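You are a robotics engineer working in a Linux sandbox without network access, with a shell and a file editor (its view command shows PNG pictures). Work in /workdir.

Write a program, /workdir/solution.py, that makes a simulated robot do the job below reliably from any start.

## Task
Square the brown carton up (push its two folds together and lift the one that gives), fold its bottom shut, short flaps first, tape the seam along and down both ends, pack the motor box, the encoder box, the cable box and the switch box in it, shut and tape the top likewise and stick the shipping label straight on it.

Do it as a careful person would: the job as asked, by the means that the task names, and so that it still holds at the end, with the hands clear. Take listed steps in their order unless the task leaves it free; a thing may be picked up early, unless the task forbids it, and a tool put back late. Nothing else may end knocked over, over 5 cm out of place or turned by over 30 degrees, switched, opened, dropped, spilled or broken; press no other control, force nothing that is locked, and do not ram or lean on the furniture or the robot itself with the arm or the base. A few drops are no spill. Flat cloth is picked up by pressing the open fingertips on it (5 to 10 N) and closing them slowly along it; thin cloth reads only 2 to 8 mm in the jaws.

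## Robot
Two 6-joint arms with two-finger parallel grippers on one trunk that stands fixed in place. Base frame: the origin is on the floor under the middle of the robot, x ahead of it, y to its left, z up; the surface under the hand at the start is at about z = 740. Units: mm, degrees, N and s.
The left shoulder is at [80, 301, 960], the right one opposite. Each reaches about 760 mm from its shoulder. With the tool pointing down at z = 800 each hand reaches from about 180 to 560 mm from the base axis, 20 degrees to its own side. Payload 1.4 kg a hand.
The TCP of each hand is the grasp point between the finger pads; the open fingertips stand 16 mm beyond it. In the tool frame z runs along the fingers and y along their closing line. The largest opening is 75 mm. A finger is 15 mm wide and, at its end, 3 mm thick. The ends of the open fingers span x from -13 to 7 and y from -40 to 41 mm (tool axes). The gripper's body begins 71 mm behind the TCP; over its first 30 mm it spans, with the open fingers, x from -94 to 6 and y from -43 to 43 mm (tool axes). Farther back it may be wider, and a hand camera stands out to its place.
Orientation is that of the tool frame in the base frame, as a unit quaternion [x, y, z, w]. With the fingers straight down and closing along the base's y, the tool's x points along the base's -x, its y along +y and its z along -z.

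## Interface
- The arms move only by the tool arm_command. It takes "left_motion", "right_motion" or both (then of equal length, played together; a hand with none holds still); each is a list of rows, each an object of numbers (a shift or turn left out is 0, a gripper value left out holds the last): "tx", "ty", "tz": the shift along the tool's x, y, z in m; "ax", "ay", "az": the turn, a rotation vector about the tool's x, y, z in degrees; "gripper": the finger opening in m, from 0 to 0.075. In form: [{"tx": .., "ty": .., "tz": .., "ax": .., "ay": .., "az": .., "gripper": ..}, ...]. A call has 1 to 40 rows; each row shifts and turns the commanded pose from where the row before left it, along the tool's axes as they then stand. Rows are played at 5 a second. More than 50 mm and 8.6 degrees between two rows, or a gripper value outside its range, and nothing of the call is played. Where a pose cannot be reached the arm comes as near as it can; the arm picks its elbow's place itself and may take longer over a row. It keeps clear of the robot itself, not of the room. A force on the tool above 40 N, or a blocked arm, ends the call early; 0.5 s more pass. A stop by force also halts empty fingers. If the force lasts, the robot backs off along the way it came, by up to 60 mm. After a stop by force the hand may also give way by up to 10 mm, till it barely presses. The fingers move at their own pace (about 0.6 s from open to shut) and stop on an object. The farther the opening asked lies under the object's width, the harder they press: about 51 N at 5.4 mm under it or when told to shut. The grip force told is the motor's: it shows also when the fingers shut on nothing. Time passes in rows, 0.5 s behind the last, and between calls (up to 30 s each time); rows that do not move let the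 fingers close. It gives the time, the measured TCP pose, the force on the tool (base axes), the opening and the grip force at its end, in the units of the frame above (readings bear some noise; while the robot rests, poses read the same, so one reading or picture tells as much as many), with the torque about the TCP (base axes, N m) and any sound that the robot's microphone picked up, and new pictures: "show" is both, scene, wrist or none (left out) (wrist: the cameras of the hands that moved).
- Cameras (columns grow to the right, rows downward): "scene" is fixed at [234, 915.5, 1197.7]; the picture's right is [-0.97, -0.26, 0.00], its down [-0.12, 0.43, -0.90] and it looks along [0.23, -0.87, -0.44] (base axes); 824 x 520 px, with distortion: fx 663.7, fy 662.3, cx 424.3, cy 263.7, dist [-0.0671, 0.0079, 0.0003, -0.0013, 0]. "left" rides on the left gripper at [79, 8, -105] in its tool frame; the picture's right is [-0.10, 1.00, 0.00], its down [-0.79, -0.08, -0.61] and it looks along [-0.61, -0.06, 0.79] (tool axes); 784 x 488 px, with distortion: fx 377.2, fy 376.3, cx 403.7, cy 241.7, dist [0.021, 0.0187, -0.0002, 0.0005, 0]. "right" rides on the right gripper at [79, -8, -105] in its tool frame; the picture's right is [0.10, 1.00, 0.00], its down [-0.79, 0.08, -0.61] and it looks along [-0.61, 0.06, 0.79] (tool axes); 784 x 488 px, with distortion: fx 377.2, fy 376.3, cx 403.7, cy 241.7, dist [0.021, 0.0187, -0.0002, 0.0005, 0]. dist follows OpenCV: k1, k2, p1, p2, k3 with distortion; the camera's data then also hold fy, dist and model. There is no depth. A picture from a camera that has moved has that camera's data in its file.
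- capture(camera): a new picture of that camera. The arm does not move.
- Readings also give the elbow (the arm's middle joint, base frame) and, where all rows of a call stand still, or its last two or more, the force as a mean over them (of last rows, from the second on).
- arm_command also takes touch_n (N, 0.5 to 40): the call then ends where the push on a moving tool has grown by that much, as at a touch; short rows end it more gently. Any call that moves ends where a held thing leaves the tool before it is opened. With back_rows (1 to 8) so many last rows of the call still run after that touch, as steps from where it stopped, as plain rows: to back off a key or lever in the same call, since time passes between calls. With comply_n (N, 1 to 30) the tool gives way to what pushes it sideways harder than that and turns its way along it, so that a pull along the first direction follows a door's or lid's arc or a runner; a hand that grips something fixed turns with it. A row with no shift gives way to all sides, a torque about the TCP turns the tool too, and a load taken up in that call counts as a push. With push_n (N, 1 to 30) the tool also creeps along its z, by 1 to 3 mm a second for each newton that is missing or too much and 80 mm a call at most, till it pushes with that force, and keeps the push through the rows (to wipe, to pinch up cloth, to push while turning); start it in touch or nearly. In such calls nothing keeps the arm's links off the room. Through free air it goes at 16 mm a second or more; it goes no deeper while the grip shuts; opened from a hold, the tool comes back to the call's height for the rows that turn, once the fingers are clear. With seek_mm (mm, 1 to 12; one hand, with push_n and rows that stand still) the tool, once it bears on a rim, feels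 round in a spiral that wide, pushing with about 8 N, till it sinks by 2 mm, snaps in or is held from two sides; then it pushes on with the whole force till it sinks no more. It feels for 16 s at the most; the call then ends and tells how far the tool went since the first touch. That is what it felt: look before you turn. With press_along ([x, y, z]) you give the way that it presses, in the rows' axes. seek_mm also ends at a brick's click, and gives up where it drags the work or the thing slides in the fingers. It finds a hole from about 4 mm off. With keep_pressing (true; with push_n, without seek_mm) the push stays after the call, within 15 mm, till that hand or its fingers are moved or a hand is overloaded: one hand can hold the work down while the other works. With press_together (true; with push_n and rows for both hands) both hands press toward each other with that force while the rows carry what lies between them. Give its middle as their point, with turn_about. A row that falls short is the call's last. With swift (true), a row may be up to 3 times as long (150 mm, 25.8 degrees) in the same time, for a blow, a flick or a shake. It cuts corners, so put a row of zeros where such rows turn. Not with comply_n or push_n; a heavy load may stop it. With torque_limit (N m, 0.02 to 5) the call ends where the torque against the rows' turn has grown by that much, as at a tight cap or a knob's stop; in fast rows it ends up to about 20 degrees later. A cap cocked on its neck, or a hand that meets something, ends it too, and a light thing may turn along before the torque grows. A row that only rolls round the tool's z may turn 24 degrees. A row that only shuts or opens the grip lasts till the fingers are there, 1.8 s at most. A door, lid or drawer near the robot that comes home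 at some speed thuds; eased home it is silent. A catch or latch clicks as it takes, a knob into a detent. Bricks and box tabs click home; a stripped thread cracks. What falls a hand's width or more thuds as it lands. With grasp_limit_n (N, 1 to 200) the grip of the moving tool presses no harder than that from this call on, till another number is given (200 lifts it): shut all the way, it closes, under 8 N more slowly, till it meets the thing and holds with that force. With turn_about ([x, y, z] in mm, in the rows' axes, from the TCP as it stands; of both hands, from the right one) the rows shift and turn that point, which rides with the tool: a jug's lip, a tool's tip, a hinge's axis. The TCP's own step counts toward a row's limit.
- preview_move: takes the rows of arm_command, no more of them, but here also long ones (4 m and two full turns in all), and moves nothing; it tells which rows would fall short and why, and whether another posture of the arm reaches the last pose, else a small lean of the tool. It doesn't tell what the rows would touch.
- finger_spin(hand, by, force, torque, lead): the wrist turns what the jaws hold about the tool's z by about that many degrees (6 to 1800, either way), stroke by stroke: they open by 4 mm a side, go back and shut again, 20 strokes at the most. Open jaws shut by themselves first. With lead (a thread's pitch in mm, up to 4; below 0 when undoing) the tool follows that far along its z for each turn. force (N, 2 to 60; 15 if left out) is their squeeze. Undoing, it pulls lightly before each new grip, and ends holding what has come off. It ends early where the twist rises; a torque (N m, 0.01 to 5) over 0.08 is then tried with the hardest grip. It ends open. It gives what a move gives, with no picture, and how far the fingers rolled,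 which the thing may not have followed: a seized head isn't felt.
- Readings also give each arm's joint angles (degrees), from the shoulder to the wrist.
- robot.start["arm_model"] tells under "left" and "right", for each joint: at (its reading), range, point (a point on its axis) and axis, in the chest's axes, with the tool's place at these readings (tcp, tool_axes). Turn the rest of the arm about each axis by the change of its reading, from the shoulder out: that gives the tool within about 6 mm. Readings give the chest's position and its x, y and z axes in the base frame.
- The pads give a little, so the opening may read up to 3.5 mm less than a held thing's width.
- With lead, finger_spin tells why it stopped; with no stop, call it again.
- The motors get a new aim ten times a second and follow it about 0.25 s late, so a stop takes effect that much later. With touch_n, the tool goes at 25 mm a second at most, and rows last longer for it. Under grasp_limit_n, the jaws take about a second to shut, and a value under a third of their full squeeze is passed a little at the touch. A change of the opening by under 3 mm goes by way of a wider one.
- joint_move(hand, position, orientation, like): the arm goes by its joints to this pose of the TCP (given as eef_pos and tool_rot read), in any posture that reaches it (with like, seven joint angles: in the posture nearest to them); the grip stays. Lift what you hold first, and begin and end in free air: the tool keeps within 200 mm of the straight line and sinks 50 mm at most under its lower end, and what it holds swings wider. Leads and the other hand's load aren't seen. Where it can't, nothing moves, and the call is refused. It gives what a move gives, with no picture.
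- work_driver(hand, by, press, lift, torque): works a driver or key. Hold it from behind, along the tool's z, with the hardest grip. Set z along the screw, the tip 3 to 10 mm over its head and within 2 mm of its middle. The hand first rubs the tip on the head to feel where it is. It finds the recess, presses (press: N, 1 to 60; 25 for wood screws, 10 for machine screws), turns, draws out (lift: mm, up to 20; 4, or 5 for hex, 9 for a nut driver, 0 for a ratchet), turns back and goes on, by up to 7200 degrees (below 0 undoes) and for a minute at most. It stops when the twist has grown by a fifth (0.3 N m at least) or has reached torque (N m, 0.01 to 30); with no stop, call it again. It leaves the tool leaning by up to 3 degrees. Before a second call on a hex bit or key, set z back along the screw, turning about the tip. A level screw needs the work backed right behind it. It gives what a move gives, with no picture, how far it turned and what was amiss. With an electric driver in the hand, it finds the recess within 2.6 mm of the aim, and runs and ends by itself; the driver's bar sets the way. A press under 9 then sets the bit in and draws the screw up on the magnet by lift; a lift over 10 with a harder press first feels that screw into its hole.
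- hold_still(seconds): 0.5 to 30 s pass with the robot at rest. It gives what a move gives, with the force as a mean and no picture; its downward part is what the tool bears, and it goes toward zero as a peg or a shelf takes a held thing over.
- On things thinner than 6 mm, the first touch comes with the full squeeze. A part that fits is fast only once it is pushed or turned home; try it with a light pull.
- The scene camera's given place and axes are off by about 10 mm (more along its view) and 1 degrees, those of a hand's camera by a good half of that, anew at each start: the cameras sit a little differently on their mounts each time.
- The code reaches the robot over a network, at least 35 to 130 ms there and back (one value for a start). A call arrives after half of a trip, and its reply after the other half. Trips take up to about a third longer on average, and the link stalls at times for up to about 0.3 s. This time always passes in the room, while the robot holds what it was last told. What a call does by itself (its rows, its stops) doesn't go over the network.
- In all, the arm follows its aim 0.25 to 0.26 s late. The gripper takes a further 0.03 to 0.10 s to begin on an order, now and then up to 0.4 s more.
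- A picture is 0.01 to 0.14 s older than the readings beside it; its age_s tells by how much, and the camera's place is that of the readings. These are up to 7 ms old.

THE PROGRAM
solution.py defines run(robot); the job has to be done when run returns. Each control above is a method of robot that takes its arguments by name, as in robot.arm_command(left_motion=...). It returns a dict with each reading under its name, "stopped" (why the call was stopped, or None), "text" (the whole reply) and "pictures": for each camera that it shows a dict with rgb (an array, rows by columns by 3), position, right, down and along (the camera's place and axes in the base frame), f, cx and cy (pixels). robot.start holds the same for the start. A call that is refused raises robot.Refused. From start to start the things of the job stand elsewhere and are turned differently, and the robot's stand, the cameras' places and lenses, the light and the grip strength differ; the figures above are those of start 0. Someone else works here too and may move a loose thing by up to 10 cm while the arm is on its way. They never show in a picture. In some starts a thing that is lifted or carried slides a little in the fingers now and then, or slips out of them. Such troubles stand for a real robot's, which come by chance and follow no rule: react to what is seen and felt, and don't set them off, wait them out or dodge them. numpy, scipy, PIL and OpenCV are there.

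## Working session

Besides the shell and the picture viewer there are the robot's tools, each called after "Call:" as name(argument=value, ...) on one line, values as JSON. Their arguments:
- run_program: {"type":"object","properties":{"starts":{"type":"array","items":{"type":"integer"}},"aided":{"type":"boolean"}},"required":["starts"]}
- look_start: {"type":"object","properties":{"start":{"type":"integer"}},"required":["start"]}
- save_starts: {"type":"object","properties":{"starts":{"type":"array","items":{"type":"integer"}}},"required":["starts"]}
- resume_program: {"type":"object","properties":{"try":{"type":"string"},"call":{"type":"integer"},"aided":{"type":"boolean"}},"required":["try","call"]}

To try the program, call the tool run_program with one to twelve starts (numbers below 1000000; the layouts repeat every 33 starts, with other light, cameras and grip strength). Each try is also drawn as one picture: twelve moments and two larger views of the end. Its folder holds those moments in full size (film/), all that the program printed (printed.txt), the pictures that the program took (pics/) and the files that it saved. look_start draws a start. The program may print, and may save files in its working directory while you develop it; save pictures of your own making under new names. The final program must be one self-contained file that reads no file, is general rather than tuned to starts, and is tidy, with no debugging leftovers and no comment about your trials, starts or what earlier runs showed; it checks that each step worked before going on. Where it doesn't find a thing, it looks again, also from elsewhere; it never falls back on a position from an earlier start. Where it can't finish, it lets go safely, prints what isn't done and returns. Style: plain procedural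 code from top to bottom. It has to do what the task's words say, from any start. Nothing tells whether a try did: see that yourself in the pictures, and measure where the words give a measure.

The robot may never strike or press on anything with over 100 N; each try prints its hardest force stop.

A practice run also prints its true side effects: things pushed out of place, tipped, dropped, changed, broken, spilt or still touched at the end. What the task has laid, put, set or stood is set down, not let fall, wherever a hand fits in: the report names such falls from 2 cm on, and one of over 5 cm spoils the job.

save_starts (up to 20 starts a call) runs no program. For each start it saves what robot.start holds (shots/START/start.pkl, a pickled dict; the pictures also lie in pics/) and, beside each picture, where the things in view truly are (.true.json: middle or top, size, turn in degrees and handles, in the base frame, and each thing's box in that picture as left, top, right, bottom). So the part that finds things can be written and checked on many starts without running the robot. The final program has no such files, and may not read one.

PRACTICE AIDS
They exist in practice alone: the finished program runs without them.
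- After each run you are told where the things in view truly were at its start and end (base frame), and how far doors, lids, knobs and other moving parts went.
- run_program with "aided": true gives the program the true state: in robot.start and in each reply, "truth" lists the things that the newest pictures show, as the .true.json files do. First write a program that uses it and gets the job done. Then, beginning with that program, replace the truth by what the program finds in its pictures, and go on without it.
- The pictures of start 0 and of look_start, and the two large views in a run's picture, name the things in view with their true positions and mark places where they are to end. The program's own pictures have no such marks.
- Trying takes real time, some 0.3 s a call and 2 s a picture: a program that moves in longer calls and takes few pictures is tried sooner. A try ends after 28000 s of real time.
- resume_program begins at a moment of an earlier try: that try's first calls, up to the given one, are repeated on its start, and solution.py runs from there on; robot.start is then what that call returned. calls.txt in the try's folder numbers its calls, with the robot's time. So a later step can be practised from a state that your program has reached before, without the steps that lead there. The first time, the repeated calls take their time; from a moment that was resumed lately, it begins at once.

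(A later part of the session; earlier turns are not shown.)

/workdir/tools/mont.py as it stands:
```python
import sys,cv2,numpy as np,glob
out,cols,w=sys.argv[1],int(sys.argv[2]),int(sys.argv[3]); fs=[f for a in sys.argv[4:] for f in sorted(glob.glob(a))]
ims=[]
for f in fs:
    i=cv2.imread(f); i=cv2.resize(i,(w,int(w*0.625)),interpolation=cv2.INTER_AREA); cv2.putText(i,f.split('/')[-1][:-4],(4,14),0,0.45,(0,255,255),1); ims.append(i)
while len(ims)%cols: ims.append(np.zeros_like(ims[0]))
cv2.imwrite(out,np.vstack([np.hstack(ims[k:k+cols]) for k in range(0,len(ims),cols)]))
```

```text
truly, at the start (base frame, mm): brown carton middle [467.0, 118.0, 742.0], turned -90.0 degrees; motor box middle [305.0, 279.0, 760.0], turned -170.0 degrees; brown carton inside top [422.0, 118.0, 828.0], turned -90.0 degrees; encoder box middle [437.0, 309.0, 757.0], turned -113.0 degrees; cable box middle [525.0, 335.0, 754.0], turned -89.0 degrees; switch box middle [614.0, 353.0, 755.0], turned -18.0 degrees; shipping label middle [629.0, -349.0, 815.0], turned -78.0 degrees; tennis ball middle [375.0, 482.0, 777.0], turned -88.0 degrees; brown carton back bottom flap middle [374.0, -52.0, 752.0], turned to 0.0 degrees (shut 90.0, open 0.0); brown carton right bottom flap middle [378.0, -87.0, 745.0], turned to -0.0 degrees (shut 90.0, open 0.0); white dish middle [375.0, 482.0, 751.0], turned -88.0 degrees; brown carton front bottom flap middle [373.0, 118.0, 742.0], turned to 0.0 degrees (shut 90.0, open 0.0); brown carton back wall middle [468.0, -52.0, 752.0], turned to 178.0 degrees (shut 90.0, open 0.0); brown carton left bottom flap middle [377.0, 153.0, 749.0], turned to 0.0 degrees (shut 90.0, open 0.0); brown carton right wall middle [468.0, -87.0, 745.0], turned to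 2.0 degrees (shut 90.0, open 0.0); brown carton left wall middle [467.0, 153.0, 749.0], turned to 2.0 degrees (shut 90.0, open 0.0)
truly, at the end (base frame, mm): brown carton middle [467.0, 118.0, 742.0], turned -90.0 degrees; motor box middle [305.0, 279.0, 760.0], turned -170.0 degrees; brown carton inside top [422.0, 118.0, 828.0], turned -90.0 degrees; encoder box middle [437.0, 309.0, 757.0], turned -113.0 degrees; cable box middle [525.0, 335.0, 754.0], turned -89.0 degrees; switch box middle [614.0, 353.0, 755.0], turned -18.0 degrees; shipping label middle [569.0, -370.0, 878.0], turned -73.0 degrees; label feeder middle [655.0, -343.0, 777.0], turned -77.0 degrees; red tape gun middle [399.0, -316.0, 769.0], turned 7.0 degrees; tennis ball middle [375.0, 482.0, 777.0], turned -88.0 degrees; brown carton right top flap middle [558.0, -86.0, 745.0], turned to -0.0 degrees (shut 90.0, open 0.0); white dish middle [375.0, 482.0, 751.0], turned -88.0 degrees; brown carton right wall middle [468.0, -87.0, 745.0], turned to 2.0 degrees (shut 90.0, open 0.0); brown carton left bottom flap middle [377.0, 153.0, 749.0], turned to 0.0 degrees (shut 90.0, open 0.0); brown carton back top flap middle [562.0, -51.0, 752.0], turned to 0.0 degrees (shut 90.0, open 0.0); brown carton right bottom flap middle [378.0, -87.0, 745.0], turned to -0.0 degrees (shut 90.0, open 0.0)
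truly, parts that move: brown carton back bottom flap turns from 90 (shut) to 0 (open) degrees: 0 at the start, 0 to 0 on the way, 0 at the end; brown carton right bottom flap turns from 90 (shut) to 0 (open) degrees: -0 at the start, -0 to -0 on the way, -0 at the end; brown carton front bottom flap turns from 90 (shut) to 0 (open) degrees: 0 at the start, 0 to 0 on the way, 0 at the end; brown carton back wall turns from 90 (shut) to 0 (open) degrees: 178 at the start, 178 to 178 on the way, 178 at the end; brown carton left bottom flap turns from 90 (shut) to 0 (open) degrees: 0 at the start, 0 to 0 on the way, 0 at the end; brown carton right wall turns from 90 (shut) to 0 (open) degrees: 2 at the start, 2 to 2 on the way, 2 at the end; brown carton left wall turns from 90 (shut) to 0 (open) degrees: 2 at the start, 2 to 2 on the way, 2 at the end; brown carton right top flap turns from 90 (shut) to 0 (open) degrees: -0 at the start, -0 to -0 on the way, -0 at the end

start 121: the program ran to its end; ended at 23 s after 22 calls; force stops 0; side effects: spares label is still touched; picture: runs/120_start121/film.png
truly, at the start (base frame, mm): brown carton middle [471.0, 25.0, 742.0], turned -65.0 degrees; motor box middle [447.0, 255.0, 760.0], turned 84.0 degrees; brown carton inside top [430.0, 7.0, 828.0], turned -65.0 degrees; encoder box middle [636.0, 341.0, 757.0], turned -117.0 degrees; cable box middle [677.0, 220.0, 754.0], turned 157.0 degrees; switch box middle [574.0, 216.0, 755.0], turned -78.0 degrees; shipping label middle [738.0, -399.0, 815.0], turned -62.0 degrees; brown carton front bottom flap middle [386.0, -14.0, 742.0], turned to 0.0 degrees (shut 90.0, open 0.0); brown carton left bottom flap middle [375.0, 20.0, 749.0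], turned to 0.0 degrees (shut 90.0, open 0.0); blue shorts middle [126.0, 593.0, 766.0], its own corners (two of the hem, then the upper outer ends) [[176.0, 578.0, 741.0], [94.0, 547.0, 741.0], [83.0, 605.0, 761.0], [91.0, 624.0, 741.0]], the middle of its top edge [44.0, 573.0, 759.0], 28% lying open; brown carton back bottom flap middle [456.0, -168.0, 752.0], turned to 0.0 degrees (shut 90.0, open 0.0); brown carton right bottom flap middle [474.0, -199.0, 745.0], turned to -0.0 degrees (shut 90.0, open 0.0); brown carton left wall middle [456.0, 57.0, 749.0], turned to 2.0 degrees (shut 90.0, open 0.0); tennis ball middle [484.0, 468.0, 777.0], turned -88.0 degrees; brown carton back wall middle [542.0, -129.0, 752.0], turned to 178.0 degrees (shut 90.0, open 0.0); white dish middle [484.0, 468.0, 751.0], turned -88.0 degrees
truly, at the end (base frame, mm): brown carton middle [471.0, 25.0, 742.0], turned -65.0 degrees; motor box middle [447.0, 255.0, 760.0], turned 84.0 degrees; brown carton inside top [430.0, 7.0, 828.0], turned -65.0 degrees; encoder box middle [636.0, 341.0, 757.0], turned -117.0 degrees; cable box middle [677.0, 220.0, 754.0], turned 157.0 degrees; switch box middle [574.0, 216.0, 755.0], turned -78.0 degrees; shipping label middle [686.0, -423.0, 883.0], turned -62.0 degrees; red tape gun middle [497.0, -400.0, 769.0], turned 11.0 degrees; label feeder middle [761.0, -386.0, 777.0], turned -62.0 degrees; brown carton right bottom flap middle [474.0, -199.0, 745.0], turned to -0.0 degrees (shut 90.0, open 0.0); tennis ball middle [484.0, 468.0, 777.0], turned -88.0 degrees; brown carton right top flap middle [638.0, -124.0, 745.0], turned to -0.0 degrees (shut 90.0, open 0.0); brown carton back wall middle [542.0, -129.0, 752.0], turned to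 178.0 degrees (shut 90.0, open 0.0); brown carton back bottom flap middle [456.0, -168.0, 752.0], turned to 0.0 degrees (shut 90.0, open 0.0); white dish middle [484.0, 468.0, 751.0], turned -88.0 degrees; brown carton back top flap middle [627.0, -90.0, 752.0], turned to 0.0 degrees (shut 90.0, open 0.0)
truly, parts that move: brown carton front bottom flap turns from 90 (shut) to 0 (open) degrees: 0 at the start, 0 to 0 on the way, 0 at the end; brown carton left bottom flap turns from 90 (shut) to 0 (open) degrees: 0 at the start, 0 to 0 on the way, 0 at the end; brown carton back bottom flap turns from 90 (shut) to 0 (open) degrees: 0 at the start, 0 to 0 on the way, 0 at the end; brown carton right bottom flap turns from 90 (shut) to 0 (open) degrees: -0 at the start, -0 to -0 on the way, -0 at the end; brown carton left wall turns from 90 (shut) to 0 (open) degrees: 2 at the start, 2 to 2 on the way, 2 at the end; brown carton back wall turns from 90 (shut) to 0 (open) degrees: 178 at the start, 178 to 178 on the way, 178 at the end; brown carton right top flap turns from 90 (shut) to 0 (open) degrees: -0 at the start, -0 to -0 on the way, -0 at the end; brown carton back top flap turns from 90 (shut) to 0 (open) degrees: 0 at the start, 0 to 0 on the way, 0 at the end

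start 122: the program ran to its end; ended at 25 s after 22 calls; force stops 0; side effects: spares label is still touched; picture: runs/120_start122/film.png
truly, at the start (base frame, mm): brown carton middle [462.0, -75.0, 742.0], turned -129.0 degrees; motor box middle [296.0, 283.0, 760.0], turned -160.0 degrees; brown carton inside top [427.0, -47.0, 828.0], turned -129.0 degrees; encoder box middle [436.0, 169.0, 757.0], turned 157.0 degrees; cable box middle [413.0, 280.0, 754.0], turned 124.0 degrees; switch box middle [576.0, 335.0, 755.0], turned -81.0 degrees; shipping label middle [659.0, -389.0, 815.0], turned -107.0 degrees; brown carton back bottom flap middle [282.0, -147.0, 752.0], turned to 0.0 degrees (shut 90.0, open 0.0); brown carton right bottom flap middle [263.0, -177.0, 745.0], turned to -0.0 degrees (shut 90.0, open 0.0); brown carton back wall middle [354.0, -207.0, 752.0], turned to 178.0 degrees (shut 90.0, open 0.0); brown carton front bottom flap middle [389.0, -16.0, 742.0], turned to 0.0 degrees (shut 90.0, open 0.0); brown carton back top flap middle [427.0, -266.0, 752.0], turned to 0.0 degrees (shut 90.0, open 0.0); brown carton left bottom flap middle [415.0, 9.0, 749.0], turned to 0.0 degrees (shut 90.0, open 0.0); brown carton left wall middle [484.0, -48.0, 749.0], turned to 2.0 degrees (shut 90.0, open 0.0); brown carton front top flap middle [535.0, -135.0, 742.0], turned to 0.0 degrees (shut 90.0, open 0.0); brown carton left top flap middle [554.0, -105.0, 749.0], turned to 0.0 degrees (shut 90.0, open 0.0)
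truly, at the end (base frame, mm): brown carton middle [462.0, -75.0, 742.0], turned -129.0 degrees; motor box middle [296.0, 283.0, 760.0], turned -160.0 degrees; brown carton inside top [427.0, -47.0, 828.0], turned -129.0 degrees; encoder box middle [436.0, 169.0, 757.0], turned 157.0 degrees; cable box middle [413.0, 280.0, 754.0], turned 124.0 degrees; switch box middle [576.0, 335.0, 755.0], turned -81.0 degrees; shipping label middle [601.0, -362.0, 882.0], turned -111.0 degrees; label feeder middle [684.0, -396.0, 777.0], turned -107.0 degrees; red tape gun middle [430.0, -420.0, 769.0], turned 13.0 degrees; brown carton back top flap middle [427.0, -266.0, 752.0], turned to 0.0 degrees (shut 90.0, open 0.0); brown carton front top flap middle [535.0, -135.0, 742.0], turned to 0.0 degrees (shut 90.0, open 0.0); brown carton left top flap middle [554.0, -105.0, 749.0], turned to 0.0 degrees (shut 90.0, open 0.0); brown carton back wall middle [354.0, -207.0, 752.0], turned to 178.0 degrees (shut 90.0, open 0.0); tennis ball middle [398.0, 454.0, 777.0], turned -81.0 degrees; white dish middle [398.0, 454.0, 751.0], turned -81.0 degrees; brown carton left wall middle [484.0, -48.0, 749.0], turned to 2.0 degrees (shut 90.0, open 0.0)
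truly, parts that move: brown carton back bottom flap turns from 90 (shut) to 0 (open) degrees: 0 at the start, 0 to 0 on the way, 0 at the end; brown carton right bottom flap turns from 90 (shut) to 0 (open) degrees: -0 at the start, -0 to -0 on the way, -0 at the end; brown carton back wall turns from 90 (shut) to 0 (open) degrees: 178 at the start, 178 to 178 on the way, 178 at the end; brown carton front bottom flap turns from 90 (shut) to 0 (open) degrees: 0 at the start, 0 to 0 on the way, 0 at the end; brown carton back top flap turns from 90 (shut) to 0 (open) degrees: 0 at the start, 0 to 0 on the way, 0 at the end; brown carton left bottom flap turns from 90 (shut) to 0 (open) degrees: 0 at the start, 0 to 0 on the way, 0 at the end; brown carton left wall turns from 90 (shut) to 0 (open) degrees: 2 at the start, 2 to 2 on the way, 2 at the end; brown carton front top flap turns from 90 (shut) to 0 (open) degrees: 0 at the start, 0 to 0 on the way, 0 at the end

start 123: the program ran to its end; ended at 24 s after 22 calls; force stops 0; side effects: spares label is still touched; picture: runs/120_start123/film.png
truly, at the start (base frame, mm): brown carton middle [414.0, 161.0, 742.0], turned -119.0 degrees; motor box middle [212.0, 380.0, 760.0], turned -150.0 degrees; brown carton inside top [375.0, 183.0, 828.0], turned -119.0 degrees; encoder box middle [316.0, 383.0, 757.0], turned -84.0 degrees; cable box middle [473.0, 391.0, 754.0], turned -53.0 degrees; switch box middle [585.0, 413.0, 755.0], turned 72.0 degrees; shipping label middle [627.0, -343.0, 815.0], turned -68.0 degrees; brown carton back wall middle [331.0, 13.0, 752.0], turned to 178.0 degrees (shut 90.0, open 0.0); brown carton back bottom flap middle [249.0, 59.0, 752.0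], turned to 0.0 degrees (shut 90.0, open 0.0); brown carton right bottom flap middle [235.0, 26.0, 745.0], turned to -0.0 degrees (shut 90.0, open 0.0); brown carton back top flap middle [413.0, -33.0, 752.0], turned to 0.0 degrees (shut 90.0, open 0.0); tennis ball middle [237.0, 509.0, 777.0], turned -81.0 degrees; white dish middle [237.0, 509.0, 751.0], turned -81.0 degrees; brown carton front bottom flap middle [332.0, 207.0, 742.0], turned to 0.0 degrees (shut 90.0, open 0.0); brown carton left wall middle [431.0, 192.0, 749.0], turned to 2.0 degrees (shut 90.0, open 0.0); brown carton left bottom flap middle [352.0, 236.0, 749.0], turned to 0.0 degrees (shut 90.0, open 0.0)
truly, at the end (base frame, mm): brown carton middle [414.0, 161.0, 742.0], turned -119.0 degrees; motor box middle [212.0, 380.0, 760.0], turned -150.0 degrees; brown carton inside top [375.0, 183.0, 828.0], turned -119.0 degrees; encoder box middle [316.0, 383.0, 757.0], turned -84.0 degrees; cable box middle [473.0, 391.0, 754.0], turned -53.0 degrees; switch box middle [585.0, 413.0, 755.0], turned 72.0 degrees; shipping label middle [574.0, -362.0, 888.0], turned -68.0 degrees; label feeder middle [651.0, -333.0, 777.0], turned -68.0 degrees; red tape gun middle [388.0, -265.0, 769.0], turned 29.0 degrees; brown carton left bottom flap middle [352.0, 236.0, 749.0], turned to 0.0 degrees (shut 90.0, open 0.0); tennis ball middle [237.0, 509.0, 777.0], turned -81.0 degrees; brown carton front bottom flap middle [332.0, 207.0, 742.0], turned to 0.0 degrees (shut 90.0, open 0.0); white dish middle [237.0, 509.0, 751.0], turned -81.0 degrees; brown carton left wall middle [431.0, 192.0, 749.0], turned to 2.0 degrees (shut 90.0, open 0.0); brown carton back bottom flap middle [249.0, 59.0, 752.0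], turned to 0.0 degrees (shut 90.0, open 0.0); brown carton back top flap middle [413.0, -33.0, 752.0], turned to 0.0 degrees (shut 90.0, open 0.0)
truly, parts that move: brown carton back wall turns from 90 (shut) to 0 (open) degrees: 178 at the start, 178 to 178 on the way, 178 at the end; brown carton back bottom flap turns from 90 (shut) to 0 (open) degrees: 0 at the start, 0 to 0 on the way, 0 at the end; brown carton right bottom flap turns from 90 (shut) to 0 (open) degrees: -0 at the start, -0 to -0 on the way, -0 at the end; brown carton back top flap turns from 90 (shut) to 0 (open) degrees: 0 at the start, 0 to 0 on the way, 0 at the end; brown carton front bottom flap turns from 90 (shut) to 0 (open) degrees: 0 at the start, 0 to 0 on the way, 0 at the end; brown carton left wall turns from 90 (shut) to 0 (open) degrees: 2 at the start, 2 to 2 on the way, 2 at the end; brown carton left bottom flap turns from 90 (shut) to 0 (open) degrees: 0 at the start, 0 to 0 on the way, 0 at the end; brown carton left top flap turns from 90 (shut) to 0 (open) degrees: 0 at the start, 0 to 0 on the way, 0 at the end

start 124: the program ran to its end; ended at 17 s after 12 calls; force stops 0; side effects: none; picture: runs/120_start124/film.png
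truly, at the start (base frame, mm): brown carton middle [322.0, 116.0, 742.0], turned -92.0 degrees; motor box middle [238.0, 343.0, 760.0], turned 59.0 degrees; brown carton inside top [277.0, 117.0, 828.0], turned -92.0 degrees; encoder box middle [538.0, 250.0, 757.0], turned 150.0 degrees; cable box middle [633.0, 367.0, 754.0], turned 22.0 degrees; switch box middle [368.0, 315.0, 755.0], turned -167.0 degrees; shipping label middle [641.0, -307.0, 815.0], turned -121.0 degrees; brown carton back wall middle [316.0, -54.0, 752.0], turned to 178.0 degrees (shut 90.0, open 0.0); brown carton back bottom flap middle [223.0, -51.0, 752.0], turned to 0.0 degrees (shut 90.0, open 0.0); brown carton right bottom flap middle [225.0, -86.0, 745.0], turned to -0.0 degrees (shut 90.0, open 0.0); brown carton right wall middle [315.0, -89.0, 745.0], turned to 2.0 degrees (shut 90.0, open 0.0); brown carton back top flap middle [410.0, -57.0, 752.0], turned to 0.0 degrees (shut 90.0, open 0.0); brown carton left bottom flap middle [233.0, 154.0, 749.0], turned to 0.0 degrees (shut 90.0, open 0.0); brown carton left wall middle [323.0, 151.0, 749.0], turned to 2.0 degrees (shut 90.0, open 0.0); brown carton right top flap middle [405.0, -92.0, 745.0], turned to -0.0 degrees (shut 90.0, open 0.0); brown carton front bottom flap middle [228.0, 119.0, 742.0], turned to 0.0 degrees (shut 90.0, open 0.0)
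truly, at the end (base frame, mm): brown carton middle [322.0, 116.0, 742.0], turned -92.0 degrees; motor box middle [238.0, 343.0, 760.0], turned 59.0 degrees; brown carton inside top [277.0, 117.0, 828.0], turned -92.0 degrees; encoder box middle [538.0, 250.0, 757.0], turned 150.0 degrees; cable box middle [633.0, 367.0, 754.0], turned 22.0 degrees; switch box middle [368.0, 315.0, 755.0], turned -167.0 degrees; shipping label middle [641.0, -307.0, 815.0], turned -121.0 degrees; label feeder middle [664.0, -320.0, 777.0], turned -121.0 degrees; red tape gun middle [345.0, -296.0, 769.0], turned 2.0 degrees; tennis ball middle [387.0, 463.0, 777.0], turned -114.0 degrees; brown carton right top flap middle [405.0, -92.0, 745.0], turned to -0.0 degrees (shut 90.0, open 0.0); brown carton back top flap middle [410.0, -57.0, 752.0], turned to 0.0 degrees (shut 90.0, open 0.0); white dish middle [387.0, 463.0, 751.0], turned -114.0 degrees; brown carton left wall middle [323.0, 151.0, 749.0], turned to 2.0 degrees (shut 90.0, open 0.0); brown carton left bottom flap middle [233.0, 154.0, 749.0], turned to 0.0 degrees (shut 90.0, open 0.0); brown carton right wall middle [315.0, -89.0, 745.0], turned to 2.0 degrees (shut 90.0, open 0.0)
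truly, parts that move: brown carton back wall turns from 90 (shut) to 0 (open) degrees: 178 at the start, 178 to 178 on the way, 178 at the end; brown carton back bottom flap turns from 90 (shut) to 0 (open) degrees: 0 at the start, 0 to 0 on the way, 0 at the end; brown carton right bottom flap turns from 90 (shut) to 0 (open) degrees: -0 at the start, -0 to -0 on the way, -0 at the end; brown carton right wall turns from 90 (shut) to 0 (open) degrees: 2 at the start, 2 to 2 on the way, 2 at the end; brown carton back top flap turns from 90 (shut) to 0 (open) degrees: 0 at the start, 0 to 0 on the way, 0 at the end; brown carton left bottom flap turns from 90 (shut) to 0 (open) degrees: 0 at the start, 0 to 0 on the way, 0 at the end; brown carton left wall turns from 90 (shut) to 0 (open) degrees: 2 at the start, 2 to 2 on the way, 2 at the end; brown carton right top flap turns from 90 (shut) to 0 (open) degrees: -0 at the start, -0 to -0 on the way, -0 at the end

start 125: the program ran to its end; ended at 23 s after 22 calls; force stops 0; side effects: spares label is still touched; picture: runs/120_start125/film.png
truly, at the start (base frame, mm): brown carton middle [368.0, 60.0, 742.0], turned -84.0 degrees; motor box middle [414.0, 311.0, 760.0], turned 4.0 degrees; brown carton inside top [324.0, 56.0, 828.0], turned -84.0 degrees; encoder box middle [575.0, 245.0, 757.0], turned -40.0 degrees; cable box middle [546.0, 373.0, 754.0], turned -56.0 degrees; switch box middle [695.0, 241.0, 755.0], turned -117.0 degrees; shipping label middle [677.0, -350.0, 815.0], turned -103.0 degrees; brown carton back bottom flap middle [292.0, -118.0, 752.0], turned to 0.0 degrees (shut 90.0, open 0.0); brown carton left wall middle [365.0, 95.0, 749.0], turned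 to 2.0 degrees (shut 90.0, open 0.0); brown carton left bottom flap middle [275.0, 86.0, 749.0], turned to 0.0 degrees (shut 90.0, open 0.0); brown carton right bottom flap middle [299.0, -153.0, 745.0], turned to -0.0 degrees (shut 90.0, open 0.0); brown carton front bottom flap middle [275.0, 51.0, 742.0], turned to 0.0 degrees (shut 90.0, open 0.0); brown carton back wall middle [385.0, -109.0, 752.0], turned to 178.0 degrees (shut 90.0, open 0.0); brown carton right wall middle [389.0, -144.0, 745.0], turned to 2.0 degrees (shut 90.0, open 0.0); brown carton left top flap middle [454.0, 104.0, 749.0], turned to 0.0 degrees (shut 90.0, open 0.0); brown carton front top flap middle [462.0, 69.0, 742.0], turned to 0.0 degrees (shut 90.0, open 0.0)
truly, at the end (base frame, mm): brown carton middle [368.0, 60.0, 742.0], turned -84.0 degrees; motor box middle [414.0, 311.0, 760.0], turned 4.0 degrees; brown carton inside top [324.0, 56.0, 828.0], turned -84.0 degrees; encoder box middle [575.0, 245.0, 757.0], turned -40.0 degrees; cable box middle [546.0, 373.0, 754.0], turned -56.0 degrees; switch box middle [695.0, 241.0, 755.0], turned -117.0 degrees; shipping label middle [617.0, -327.0, 878.0], turned -107.0 degrees; red tape gun middle [452.0, -369.0, 769.0], turned 8.0 degrees; label feeder middle [702.0, -355.0, 777.0], turned -103.0 degrees; brown carton right top flap middle [478.0, -135.0, 745.0], turned to -0.0 degrees (shut 90.0, open 0.0); brown carton back top flap middle [479.0, -100.0, 752.0], turned to 0.0 degrees (shut 90.0, open 0.0); brown carton right wall middle [389.0, -144.0, 745.0], turned to 2.0 degrees (shut 90.0, open 0.0); brown carton back wall middle [385.0, -109.0, 752.0], turned to 178.0 degrees (shut 90.0, open 0.0); brown carton right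 bottom flap middle [299.0, -153.0, 745.0], turned to -0.0 degrees (shut 90.0, open 0.0); tennis ball middle [475.0, 510.0, 777.0], turned -122.0 degrees; leaflet middle [842.0, -53.0, 873.0], turned -88.0 degrees
truly, parts that move: brown carton back bottom flap turns from 90 (shut) to 0 (open) degrees: 0 at the start, 0 to 0 on the way, 0 at the end; brown carton left wall turns from 90 (shut) to 0 (open) degrees: 2 at the start, 2 to 2 on the way, 2 at the end; brown carton left bottom flap turns from 90 (shut) to 0 (open) degrees: 0 at the start, 0 to 0 on the way, 0 at the end; brown carton right bottom flap turns from 90 (shut) to 0 (open) degrees: -0 at the start, -0 to -0 on the way, -0 at the end; brown carton front bottom flap turns from 90 (shut) to 0 (open) degrees: 0 at the start, 0 to 0 on the way, 0 at the end; brown carton back wall turns from 90 (shut) to 0 (open) degrees: 178 at the start, 178 to 178 on the way, 178 at the end; brown carton right wall turns from 90 (shut) to 0 (open) degrees: 2 at the start, 2 to 2 on the way, 2 at the end; brown carton left top flap turns from 90 (shut) to 0 (open) degrees: 0 at the start, 0 to 0 on the way, 0 at the end
```

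```bash
cd /workdir && for s in 114 115 116 119 120 122 124 125; do echo "== $s"; grep -v "FIT\|^ *$" runs/120_start$s/printed.txt | cut -c1-150 | tail -22; done
```

```text
== 114
== 115
== 116
== 119
== 120
== 122
== 124
== 125
```

```bash
cd /workdir && ls runs/120_start119 runs/120_start119/pics; for s in 114 115 116 119 124; do echo "== $s"; cat runs/120_start$s/log*.txt | grep -v "FIT\|^ *$"  | cut -c1-150 | tail -22; done
```

```text
runs/120_start119:
calls.txt
film
film.png
log.txt
pics
printed.txt
s001_findlabel_right.pkl
s001_findlabel_right.png
s002_move_right.pkl
s002_move_right.png
s003_move_right.pkl
s003_move_right.png
s004_move_right.pkl
s004_move_right.png
s005_end_scene.pkl
s005_end_scene.png
solution.py
states.pkl

runs/120_start119/pics:
000_left.json
000_left.png
000_right.json
000_right.png
000_scene.json
000_scene.png
006_right.json
006_right.png
010_right.json
010_right.png
012_right.json
012_right.png
014_right.json
014_right.png
020_scene.json
020_scene.png
== 114
   TIP move [ 650.  -298.4  825.8] F [ 2.  0. -1.] w 33.7
#13 t=16.7 take_label R[ 638.9 -289.4  831.2] e[-0.1  0.5 -2.9] F[ 0.7 -0.2 -0.5] w25.7 
   TIP grip [ 649.6 -298.4  825. ] F [ 1. -0. -0.] w 25.7
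#14 t=17.7 take_label R[ 638.8 -289.4  830.4] e[-0.2  0.5 -3.7] F[ 0.5 -0.2 -1.2] w17.8 
   TIP grip [ 649.5 -298.4  824.2] F [ 0. -0. -1.] w 17.8
#15 t=18.6 take_label R[ 638.9 -288.8  831. ] e[-0.   1.1 -3.1] F[1.3 0.3 0. ] w9.6 
   TIP grip [ 649.7 -297.8  824.9] F [1. 0. 0.] w 9.6
#16 t=19.8 take_label R[ 638.8 -289.2  830.9] e[-0.1  0.7 -3.2] F[ 0.9  0.4 -0.2] w5.0 
   TIP grip [ 649.6 -298.1  824.8] F [ 1.  0. -0.] w 5.0
#17 t=20.8 take_label R[ 638.6 -288.2  830.5] e[-0.4  1.7 -3.6] F[0.6 1.  0. ] w0.0 
snap s005_grip_right call 18
   TRUE label {'centre': [690.0, -317.0, 823.0], 'yaw': -117.0, 'tilt': 0, 'foot_top_z': [815.0, 832.0]}
   TIP grip [ 649.4 -297.1  824.3] F [1. 1. 0.] w 0.0
   NOTE label in hand (0, 66) 1.35 0.17
#19 t=24.1 take_label R[ 591.8 -266.4  918.4] e[ 1.7 -1.6 -0.7] F[ 3.3 -0.3 -2.8] w0.0 
snap s006_move_right call 20
   TRUE label {'centre': [635.0, -291.0, 887.0], 'yaw': -118.0, 'tilt': 38, 'foot_top_z': [854.0, 919.0]}
   TIP move [ 602.5 -275.3  912.2] F [ 3. -0. -3.] w 0.0
snap s007_takelabel_right call 21
   NOTE feeder 0.07 0.0 0.16
EST (array([ 682.7, -315.7,  740. ]), np.float64(-117.18911805296686))
snap s008_end_scene call 22
== 115
#1 t=2.5 <module> L[ 289.9  330.6 1041.2] e[-0.1  0.6  1.2] F[2.  1.6 2.2] w74.9 R[ 290.3 -329.7 1039.5] e[ 0.3  0.3 -0.5] F[0.5 0.3 1.3] w74.9 
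#2 t=3.3 take_label L[ 290.3  330.2 1041.3] e[0.3 0.2 1.3] F[0.4 0.4 0.9] w74.9 
#3 t=5.5 look_from R[ 569.4 -296.3  916.6] e[-2.7 -0.3  1.2] F[-7.7 -0.1 -1.8] w74.9 
#4 t=6.3 settle L[ 290.3  330.2 1041.3] e[0.3 0.2 1.3] F[ 1.  -0.1  0.4] w74.9 R[ 569.9 -296.3  917.2] e[-2.3 -0.3  1.8] F[-2.8  0.   0.3] w74.9 
snap s001_findlabel_right call 5
FAILED the label is out of reach
EST (array([ 654.2, -306. ,  740. ]), np.float64(-94.27249294638273))
snap s002_end_scene call 6
== 116
   TIP move [ 508.1 -391.7  822.9] F [ 0. -0. -0.] w 33.9
#16 t=19.7 take_label R[ 497.1 -398.6  831.8] e[-2.2 -0.  -5. ] F[ 0.7  1.4 -0.8] w26.0 
   TIP grip [ 507.9 -392.5  822.9] F [ 1.  1. -1.] w 26.0
#17 t=20.5 take_label R[ 497.1 -398.6  831.8] e[-2.2 -0.  -5. ] F[-0.6  0.3 -0.3] w17.9 
   TIP grip [ 507.9 -392.5  822.9] F [-1.  0. -0.] w 17.9
#18 t=21.4 take_label R[ 497.5 -397.9  832.5] e[-1.8  0.6 -4.3] F[ 0.1 -1.1 -0.9] w10.1 
   TIP grip [ 508.3 -391.8  823.7] F [ 0. -1. -1.] w 10.1
#19 t=22.6 take_label R[ 497.8 -398.8  833.4] e[-1.4 -0.3 -3.4] F[-0.1  0.  -0.3] w3.9 
   TIP grip [ 508.7 -392.8  824.6] F [-0.  0. -0.] w 3.9
#20 t=23.4 take_label R[ 499.5 -397.3  837. ] e[0.3 1.2 0.2] F[ 1.4 -0.4  0.9] w0.3 
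snap s006_grip_right call 21
   TRUE label {'centre': [549.0, -369.0, 830.0], 'yaw': -65.0, 'tilt': 12, 'foot_top_z': [815.0, 846.0]}
   TIP grip [ 510.6 -391.   828.5] F [ 1. -0.  1.] w 0.3
   NOTE label in hand (24, 54) 1.21 24.41
#22 t=26.7 take_label R[ 458.2 -434.2  916. ] e[-0.7  1.7 -5.8] F[ 1.9 -1.2 -1.1] w0.3 
snap s007_move_right call 23
   TRUE label {'centre': [496.0, -416.0, 877.0], 'yaw': -65.0, 'tilt': 47, 'foot_top_z': [831.0, 923.0]}
   TIP move [ 469.1 -428.2  907.1] F [ 2. -1. -1.] w 0.3
snap s008_takelabel_right call 24
   NOTE feeder 0.01 0.01 0.01
EST (array([ 545.2, -380.5,  740. ]), np.float64(-71.13959540839397))
snap s009_end_scene call 25
== 119
#7 t=12.6 take_label R[ 659.5 -358.6  825.2] e[-1.8 -0.5  1.4] F[-2.8  0.3  0.8] w34.2 
snap s002_move_right call 8
   TRUE label {'centre': [739.0, -400.0, 815.0], 'yaw': -112.0, 'tilt': 0, 'foot_top_z': [814.0, 816.0]}
   TIP move [ 667.8 -367.9  816.4] F [-3.  0.  1.] w 34.2
#9 t=14.4 take_label R[ 694.8 -379.3  824.8] e[0.3 1.2 3. ] F[-3.8  0.6  0.5] w34.2 
snap s003_move_right call 10
   TRUE label {'centre': [739.0, -400.0, 815.0], 'yaw': -112.0, 'tilt': 0, 'foot_top_z': [814.0, 816.0]}
   TIP move [ 703.1 -388.7  816.1] F [-4.  1.  0.] w 34.2
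#11 t=15.5 take_label R[ 692.4 -380.2  828. ] e[-2.   0.3 -8.8] F[-1.4  0.  -0.7] w34.2 
snap s004_move_right call 12
   TRUE label {'centre': [739.0, -400.0, 815.0], 'yaw': -112.0, 'tilt': 0, 'foot_top_z': [814.0, 816.0]}
   TIP move [ 700.6 -389.6  819.1] F [-1.  0. -1.] w 34.2
#13 t=16.4 take_label R[ 691.9 -379.7  829.2] e[-2.6  0.8 -7.6] F[ 0.4  0.5 -1. ] w26.3 
   TIP grip [ 700.1 -389.   820.2] F [ 0.  0. -1.] w 26.3
#14 t=17.3 take_label R[ 690.2 -378.1  826.6] e[ -4.2   2.4 -10.2] F[ 0.1 -0.4 -0.9] w18.2 
   TIP grip [ 698.4 -387.4  817.6] F [ 0. -0. -1.] w 18.2
#15 t=18.1 take_label R[ 689.2 -376.7  824.9] e[ -5.3   3.9 -11.9] F[0.2 0.1 0.3] w10.4 
   TIP grip [ 697.3 -385.9  815.8] F [0. 0. 0.] w 10.4
#16 t=19.4 take_label R[ 695.5 -375.5  834.1] e[ 1.1  5.  -2.7] F[-0.1  0.5  0.7] w4.2 stopped in row 1 (right hand): the held thing left the tool; th
FAILED a move was stopped: stopped in row 1 (right hand): the held thing left the tool; the commanded pose is now the measured one
EST (array([ 737. , -403.9,  740. ]), np.float64(-112.27255318805753))
snap s005_end_scene call 17
== 124
#1 t=2.5 <module> L[ 288.3  329.4 1039.8] e[-1.7 -0.6 -0.2] F[1.9 1.3 1.9] w74.9 R[ 289.2 -330.6 1040.4] e[-0.8 -0.6  0.4] F[0.9 0.7 1.3] w74.9 
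#2 t=3.4 take_label L[ 288.9  330.3 1040.3] e[-1.1  0.3  0.3] F[ 0.7 -0.3  1. ] w74.9 
#3 t=5.6 look_from R[ 547.4 -295.2  916.2] e[-2.   1.2  0.4] F[-6.5 -1.8 -1.2] w74.9 
#4 t=6.4 settle L[ 288.9  330.3 1040.3] e[-1.1  0.3  0.3] F[0.6 0.1 1.3] w74.9 R[ 548.7 -295.8  917.5] e[-0.6  0.6  1.7] F[-2.  -0.5 -0.6] w74.9 
snap s001_findlabel_right call 5
#6 t=9.1 look_from R[ 513.2 -384.5  991.9] e[ 1.1  0.3 -3. ] F[ 5.1 -0.3  1.3] w74.9 
#7 t=9.9 settle L[ 288.9  330.3 1040.3] e[-1.1  0.3  0.3] F[ 0.6 -0.3  0.6] w74.9 R[ 513.1 -384.5  991.8] e[ 1.1  0.4 -3. ] F[ 1.6 -0.7  0.7] w74.9 
snap s002_findlabel_right call 8
#9 t=15.2 look_from R[ 527.6 -217.   999.6] e[-0.1 -1.  -0.3] F[-4.4 -1.3 -2. ] w74.9 
#10 t=15.9 settle L[ 288.9  330.3 1040.3] e[-1.1  0.3  0.3] F[ 1.2 -1.   0.5] w74.9 R[ 528.1 -216.6 1001.6] e[ 0.3 -0.7  1.7] F[-2.1 -1.2 -0.9] w74.9 
snap s003_findlabel_right call 11
FAILED the label is nowhere to be seen
EST (array([ 637.3, -305.9,  740. ]), np.float64(-120.11351267417474))
snap s004_end_scene call 12
```

```bash
cd /workdir && for s in 117 118 120 121 122 123 125; do echo "== $s"; grep "TIP\|NOTE\|TRUE" runs/120_start$s/log.txt | awk '/TIP/{printf "%s %s %s %s |", $2,$4,$5,$6; next} /NOTE/{print "\n"$0; next}' | cut -c1-330; done; grep -n "FIT" runs/120_start124/log.txt | head; grep -n "label in hand\|LABEL" runs/114_start*/printed.txt | head -3; python3 tools/mont.py /tmp/m.png 3 520 runs/120_start119/s003_move_right.png runs/120_start119/s004_move_right.png runs/120_start119/s005_end_scene.png runs/120_start124/s001_findlabel_right.png runs/120_start124/s002_findlabel_right.png runs/120_start124/s003_findlabel_right.png
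```

```text
== 117
move 591.1 -288.8 816.8] |move 626.6 -307.9 816.8] |move 626.9 -309.2 826.5] |grip 626.6 -308.5 826.2] |grip 626.5 -309.5 826.3] |grip 626.6 -309.5 827.8] |grip 626.6 -309.5 827.8] |grip 624.9 -308.7 824.8] |
   NOTE label in hand (0, 66) -0.39 -0.02
move 581.1 -283.8 912.7] |
   NOTE feeder 0.05 0.0 0.0
== 118
move 549.2 -365.3 816.2] |move 589.7 -357.3 814.5] |move 587.5 -357.8 823.3] |grip 585.4 -357. 820.3] |grip 585.4 -357. 820.4] |grip 586.3 -357.2 821.9] |grip 588. -357.9 824.2] |grip 590. -357.2 827.2] |
   NOTE label in hand (0, 54) -0.45 0.16
move 537.2 -368.7 910.6] |
   NOTE feeder 0.08 0.06 0.3
== 120
move 553.3 -374.9 815.5] |move 590.6 -358. 814.9] |move 589.1 -357.3 823.1] |grip 587. -358.4 819.8] |grip 585.1 -358.4 818.5] |grip 586.8 -359.2 820.2] |grip 591.2 -359.9 828.8] |grip 592.5 -360.1 830. |
   NOTE label in hand (12, 54) -2.19 11.83
move 541.8 -380.2 910.2] |
   NOTE feeder 0.32 0.33 0.26
== 121
move 660.8 -434.9 818.1] |move 697. -416.2 815.4] |move 695.6 -415.7 821. |grip 696.1 -416.2 822.8] |grip 696.1 -416.2 822.9] |grip 696.3 -416.3 823.1] |grip 695.9 -416.2 822.5] |grip 696.2 -416.4 822.8] |
   NOTE label in hand (0, 66) 0.86 -0.03
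move 651.4 -439.3 908.7] |
   NOTE feeder 0.02 0.0 0.0
== 122
move 580.8 -355. 814.8] |move 618.7 -375.1 815.2] |move 617. -373.9 822.7] |grip 615.6 -373.5 820.9] |grip 616.5 -373.5 821.8] |grip 616.6 -374.5 822.8] |grip 617.1 -374.6 823.4] |grip 620.4 -374.1 828.4] |
   NOTE label in hand (-12, 54) 1.5 -11.88
move 570.6 -349.4 911.4] |
   NOTE feeder 0.04 0.0 0.01
== 123
move 545.7 -369.2 818. |move 584.2 -356.7 815.2] |move 584. -356.6 826.4] |grip 584. -356.6 826.4] |grip 584. -356.6 826.4] |grip 584. -356.6 826.4] |grip 584.2 -356.9 827.3] |grip 581.7 -357.1 823.8] |
   NOTE label in hand (0, 66) -0.85 0.21
move 535.1 -376.6 910.9] |
   NOTE feeder 0.0 0.0 0.08
== 125
move 596. -322. 814.4] |move 634.2 -339.8 815.7] |move 632.2 -340. 823.6] |grip 631. -338.7 821.8] |grip 631.2 -338.7 822.1] |grip 631.3 -339.6 822.4] |grip 632.1 -339.7 823. |grip 636.6 -340.1 832. |
   NOTE label in hand (-12, 54) 2.46 -11.76
move 585.7 -318.2 910.6] |
   NOTE feeder 0.06 0.0 0.0
6:   FIT white [ 633.4 -308.4 -119.3] sd [0.6 0.8 0.9] share 0.53 views 1
10:   FIT white [ 633.8 -312.  -115.3] sd [0.8 0.7 1. ] share 0.51 views 2
11:   FIT white [ 410.1  225.7 -104.5] sd [ 7.3 12.7 17.4] share 0.50 views 1
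12:   FIT white [379.7 248.8   4.4] sd [1.9 5.7 2.2] share 0.35 views 1
16:   FIT white [ 636.1 -305.7 -120.1] sd [0.6 0.7 0.9] share 0.55 views 3
17:   FIT white [ 410.1  225.7 -104.5] sd [ 7.3 12.7 17.4] share 0.50 views 1
18:   FIT white [379.7 248.8   4.4] sd [1.9 5.7 2.2] share 0.35 views 1
```

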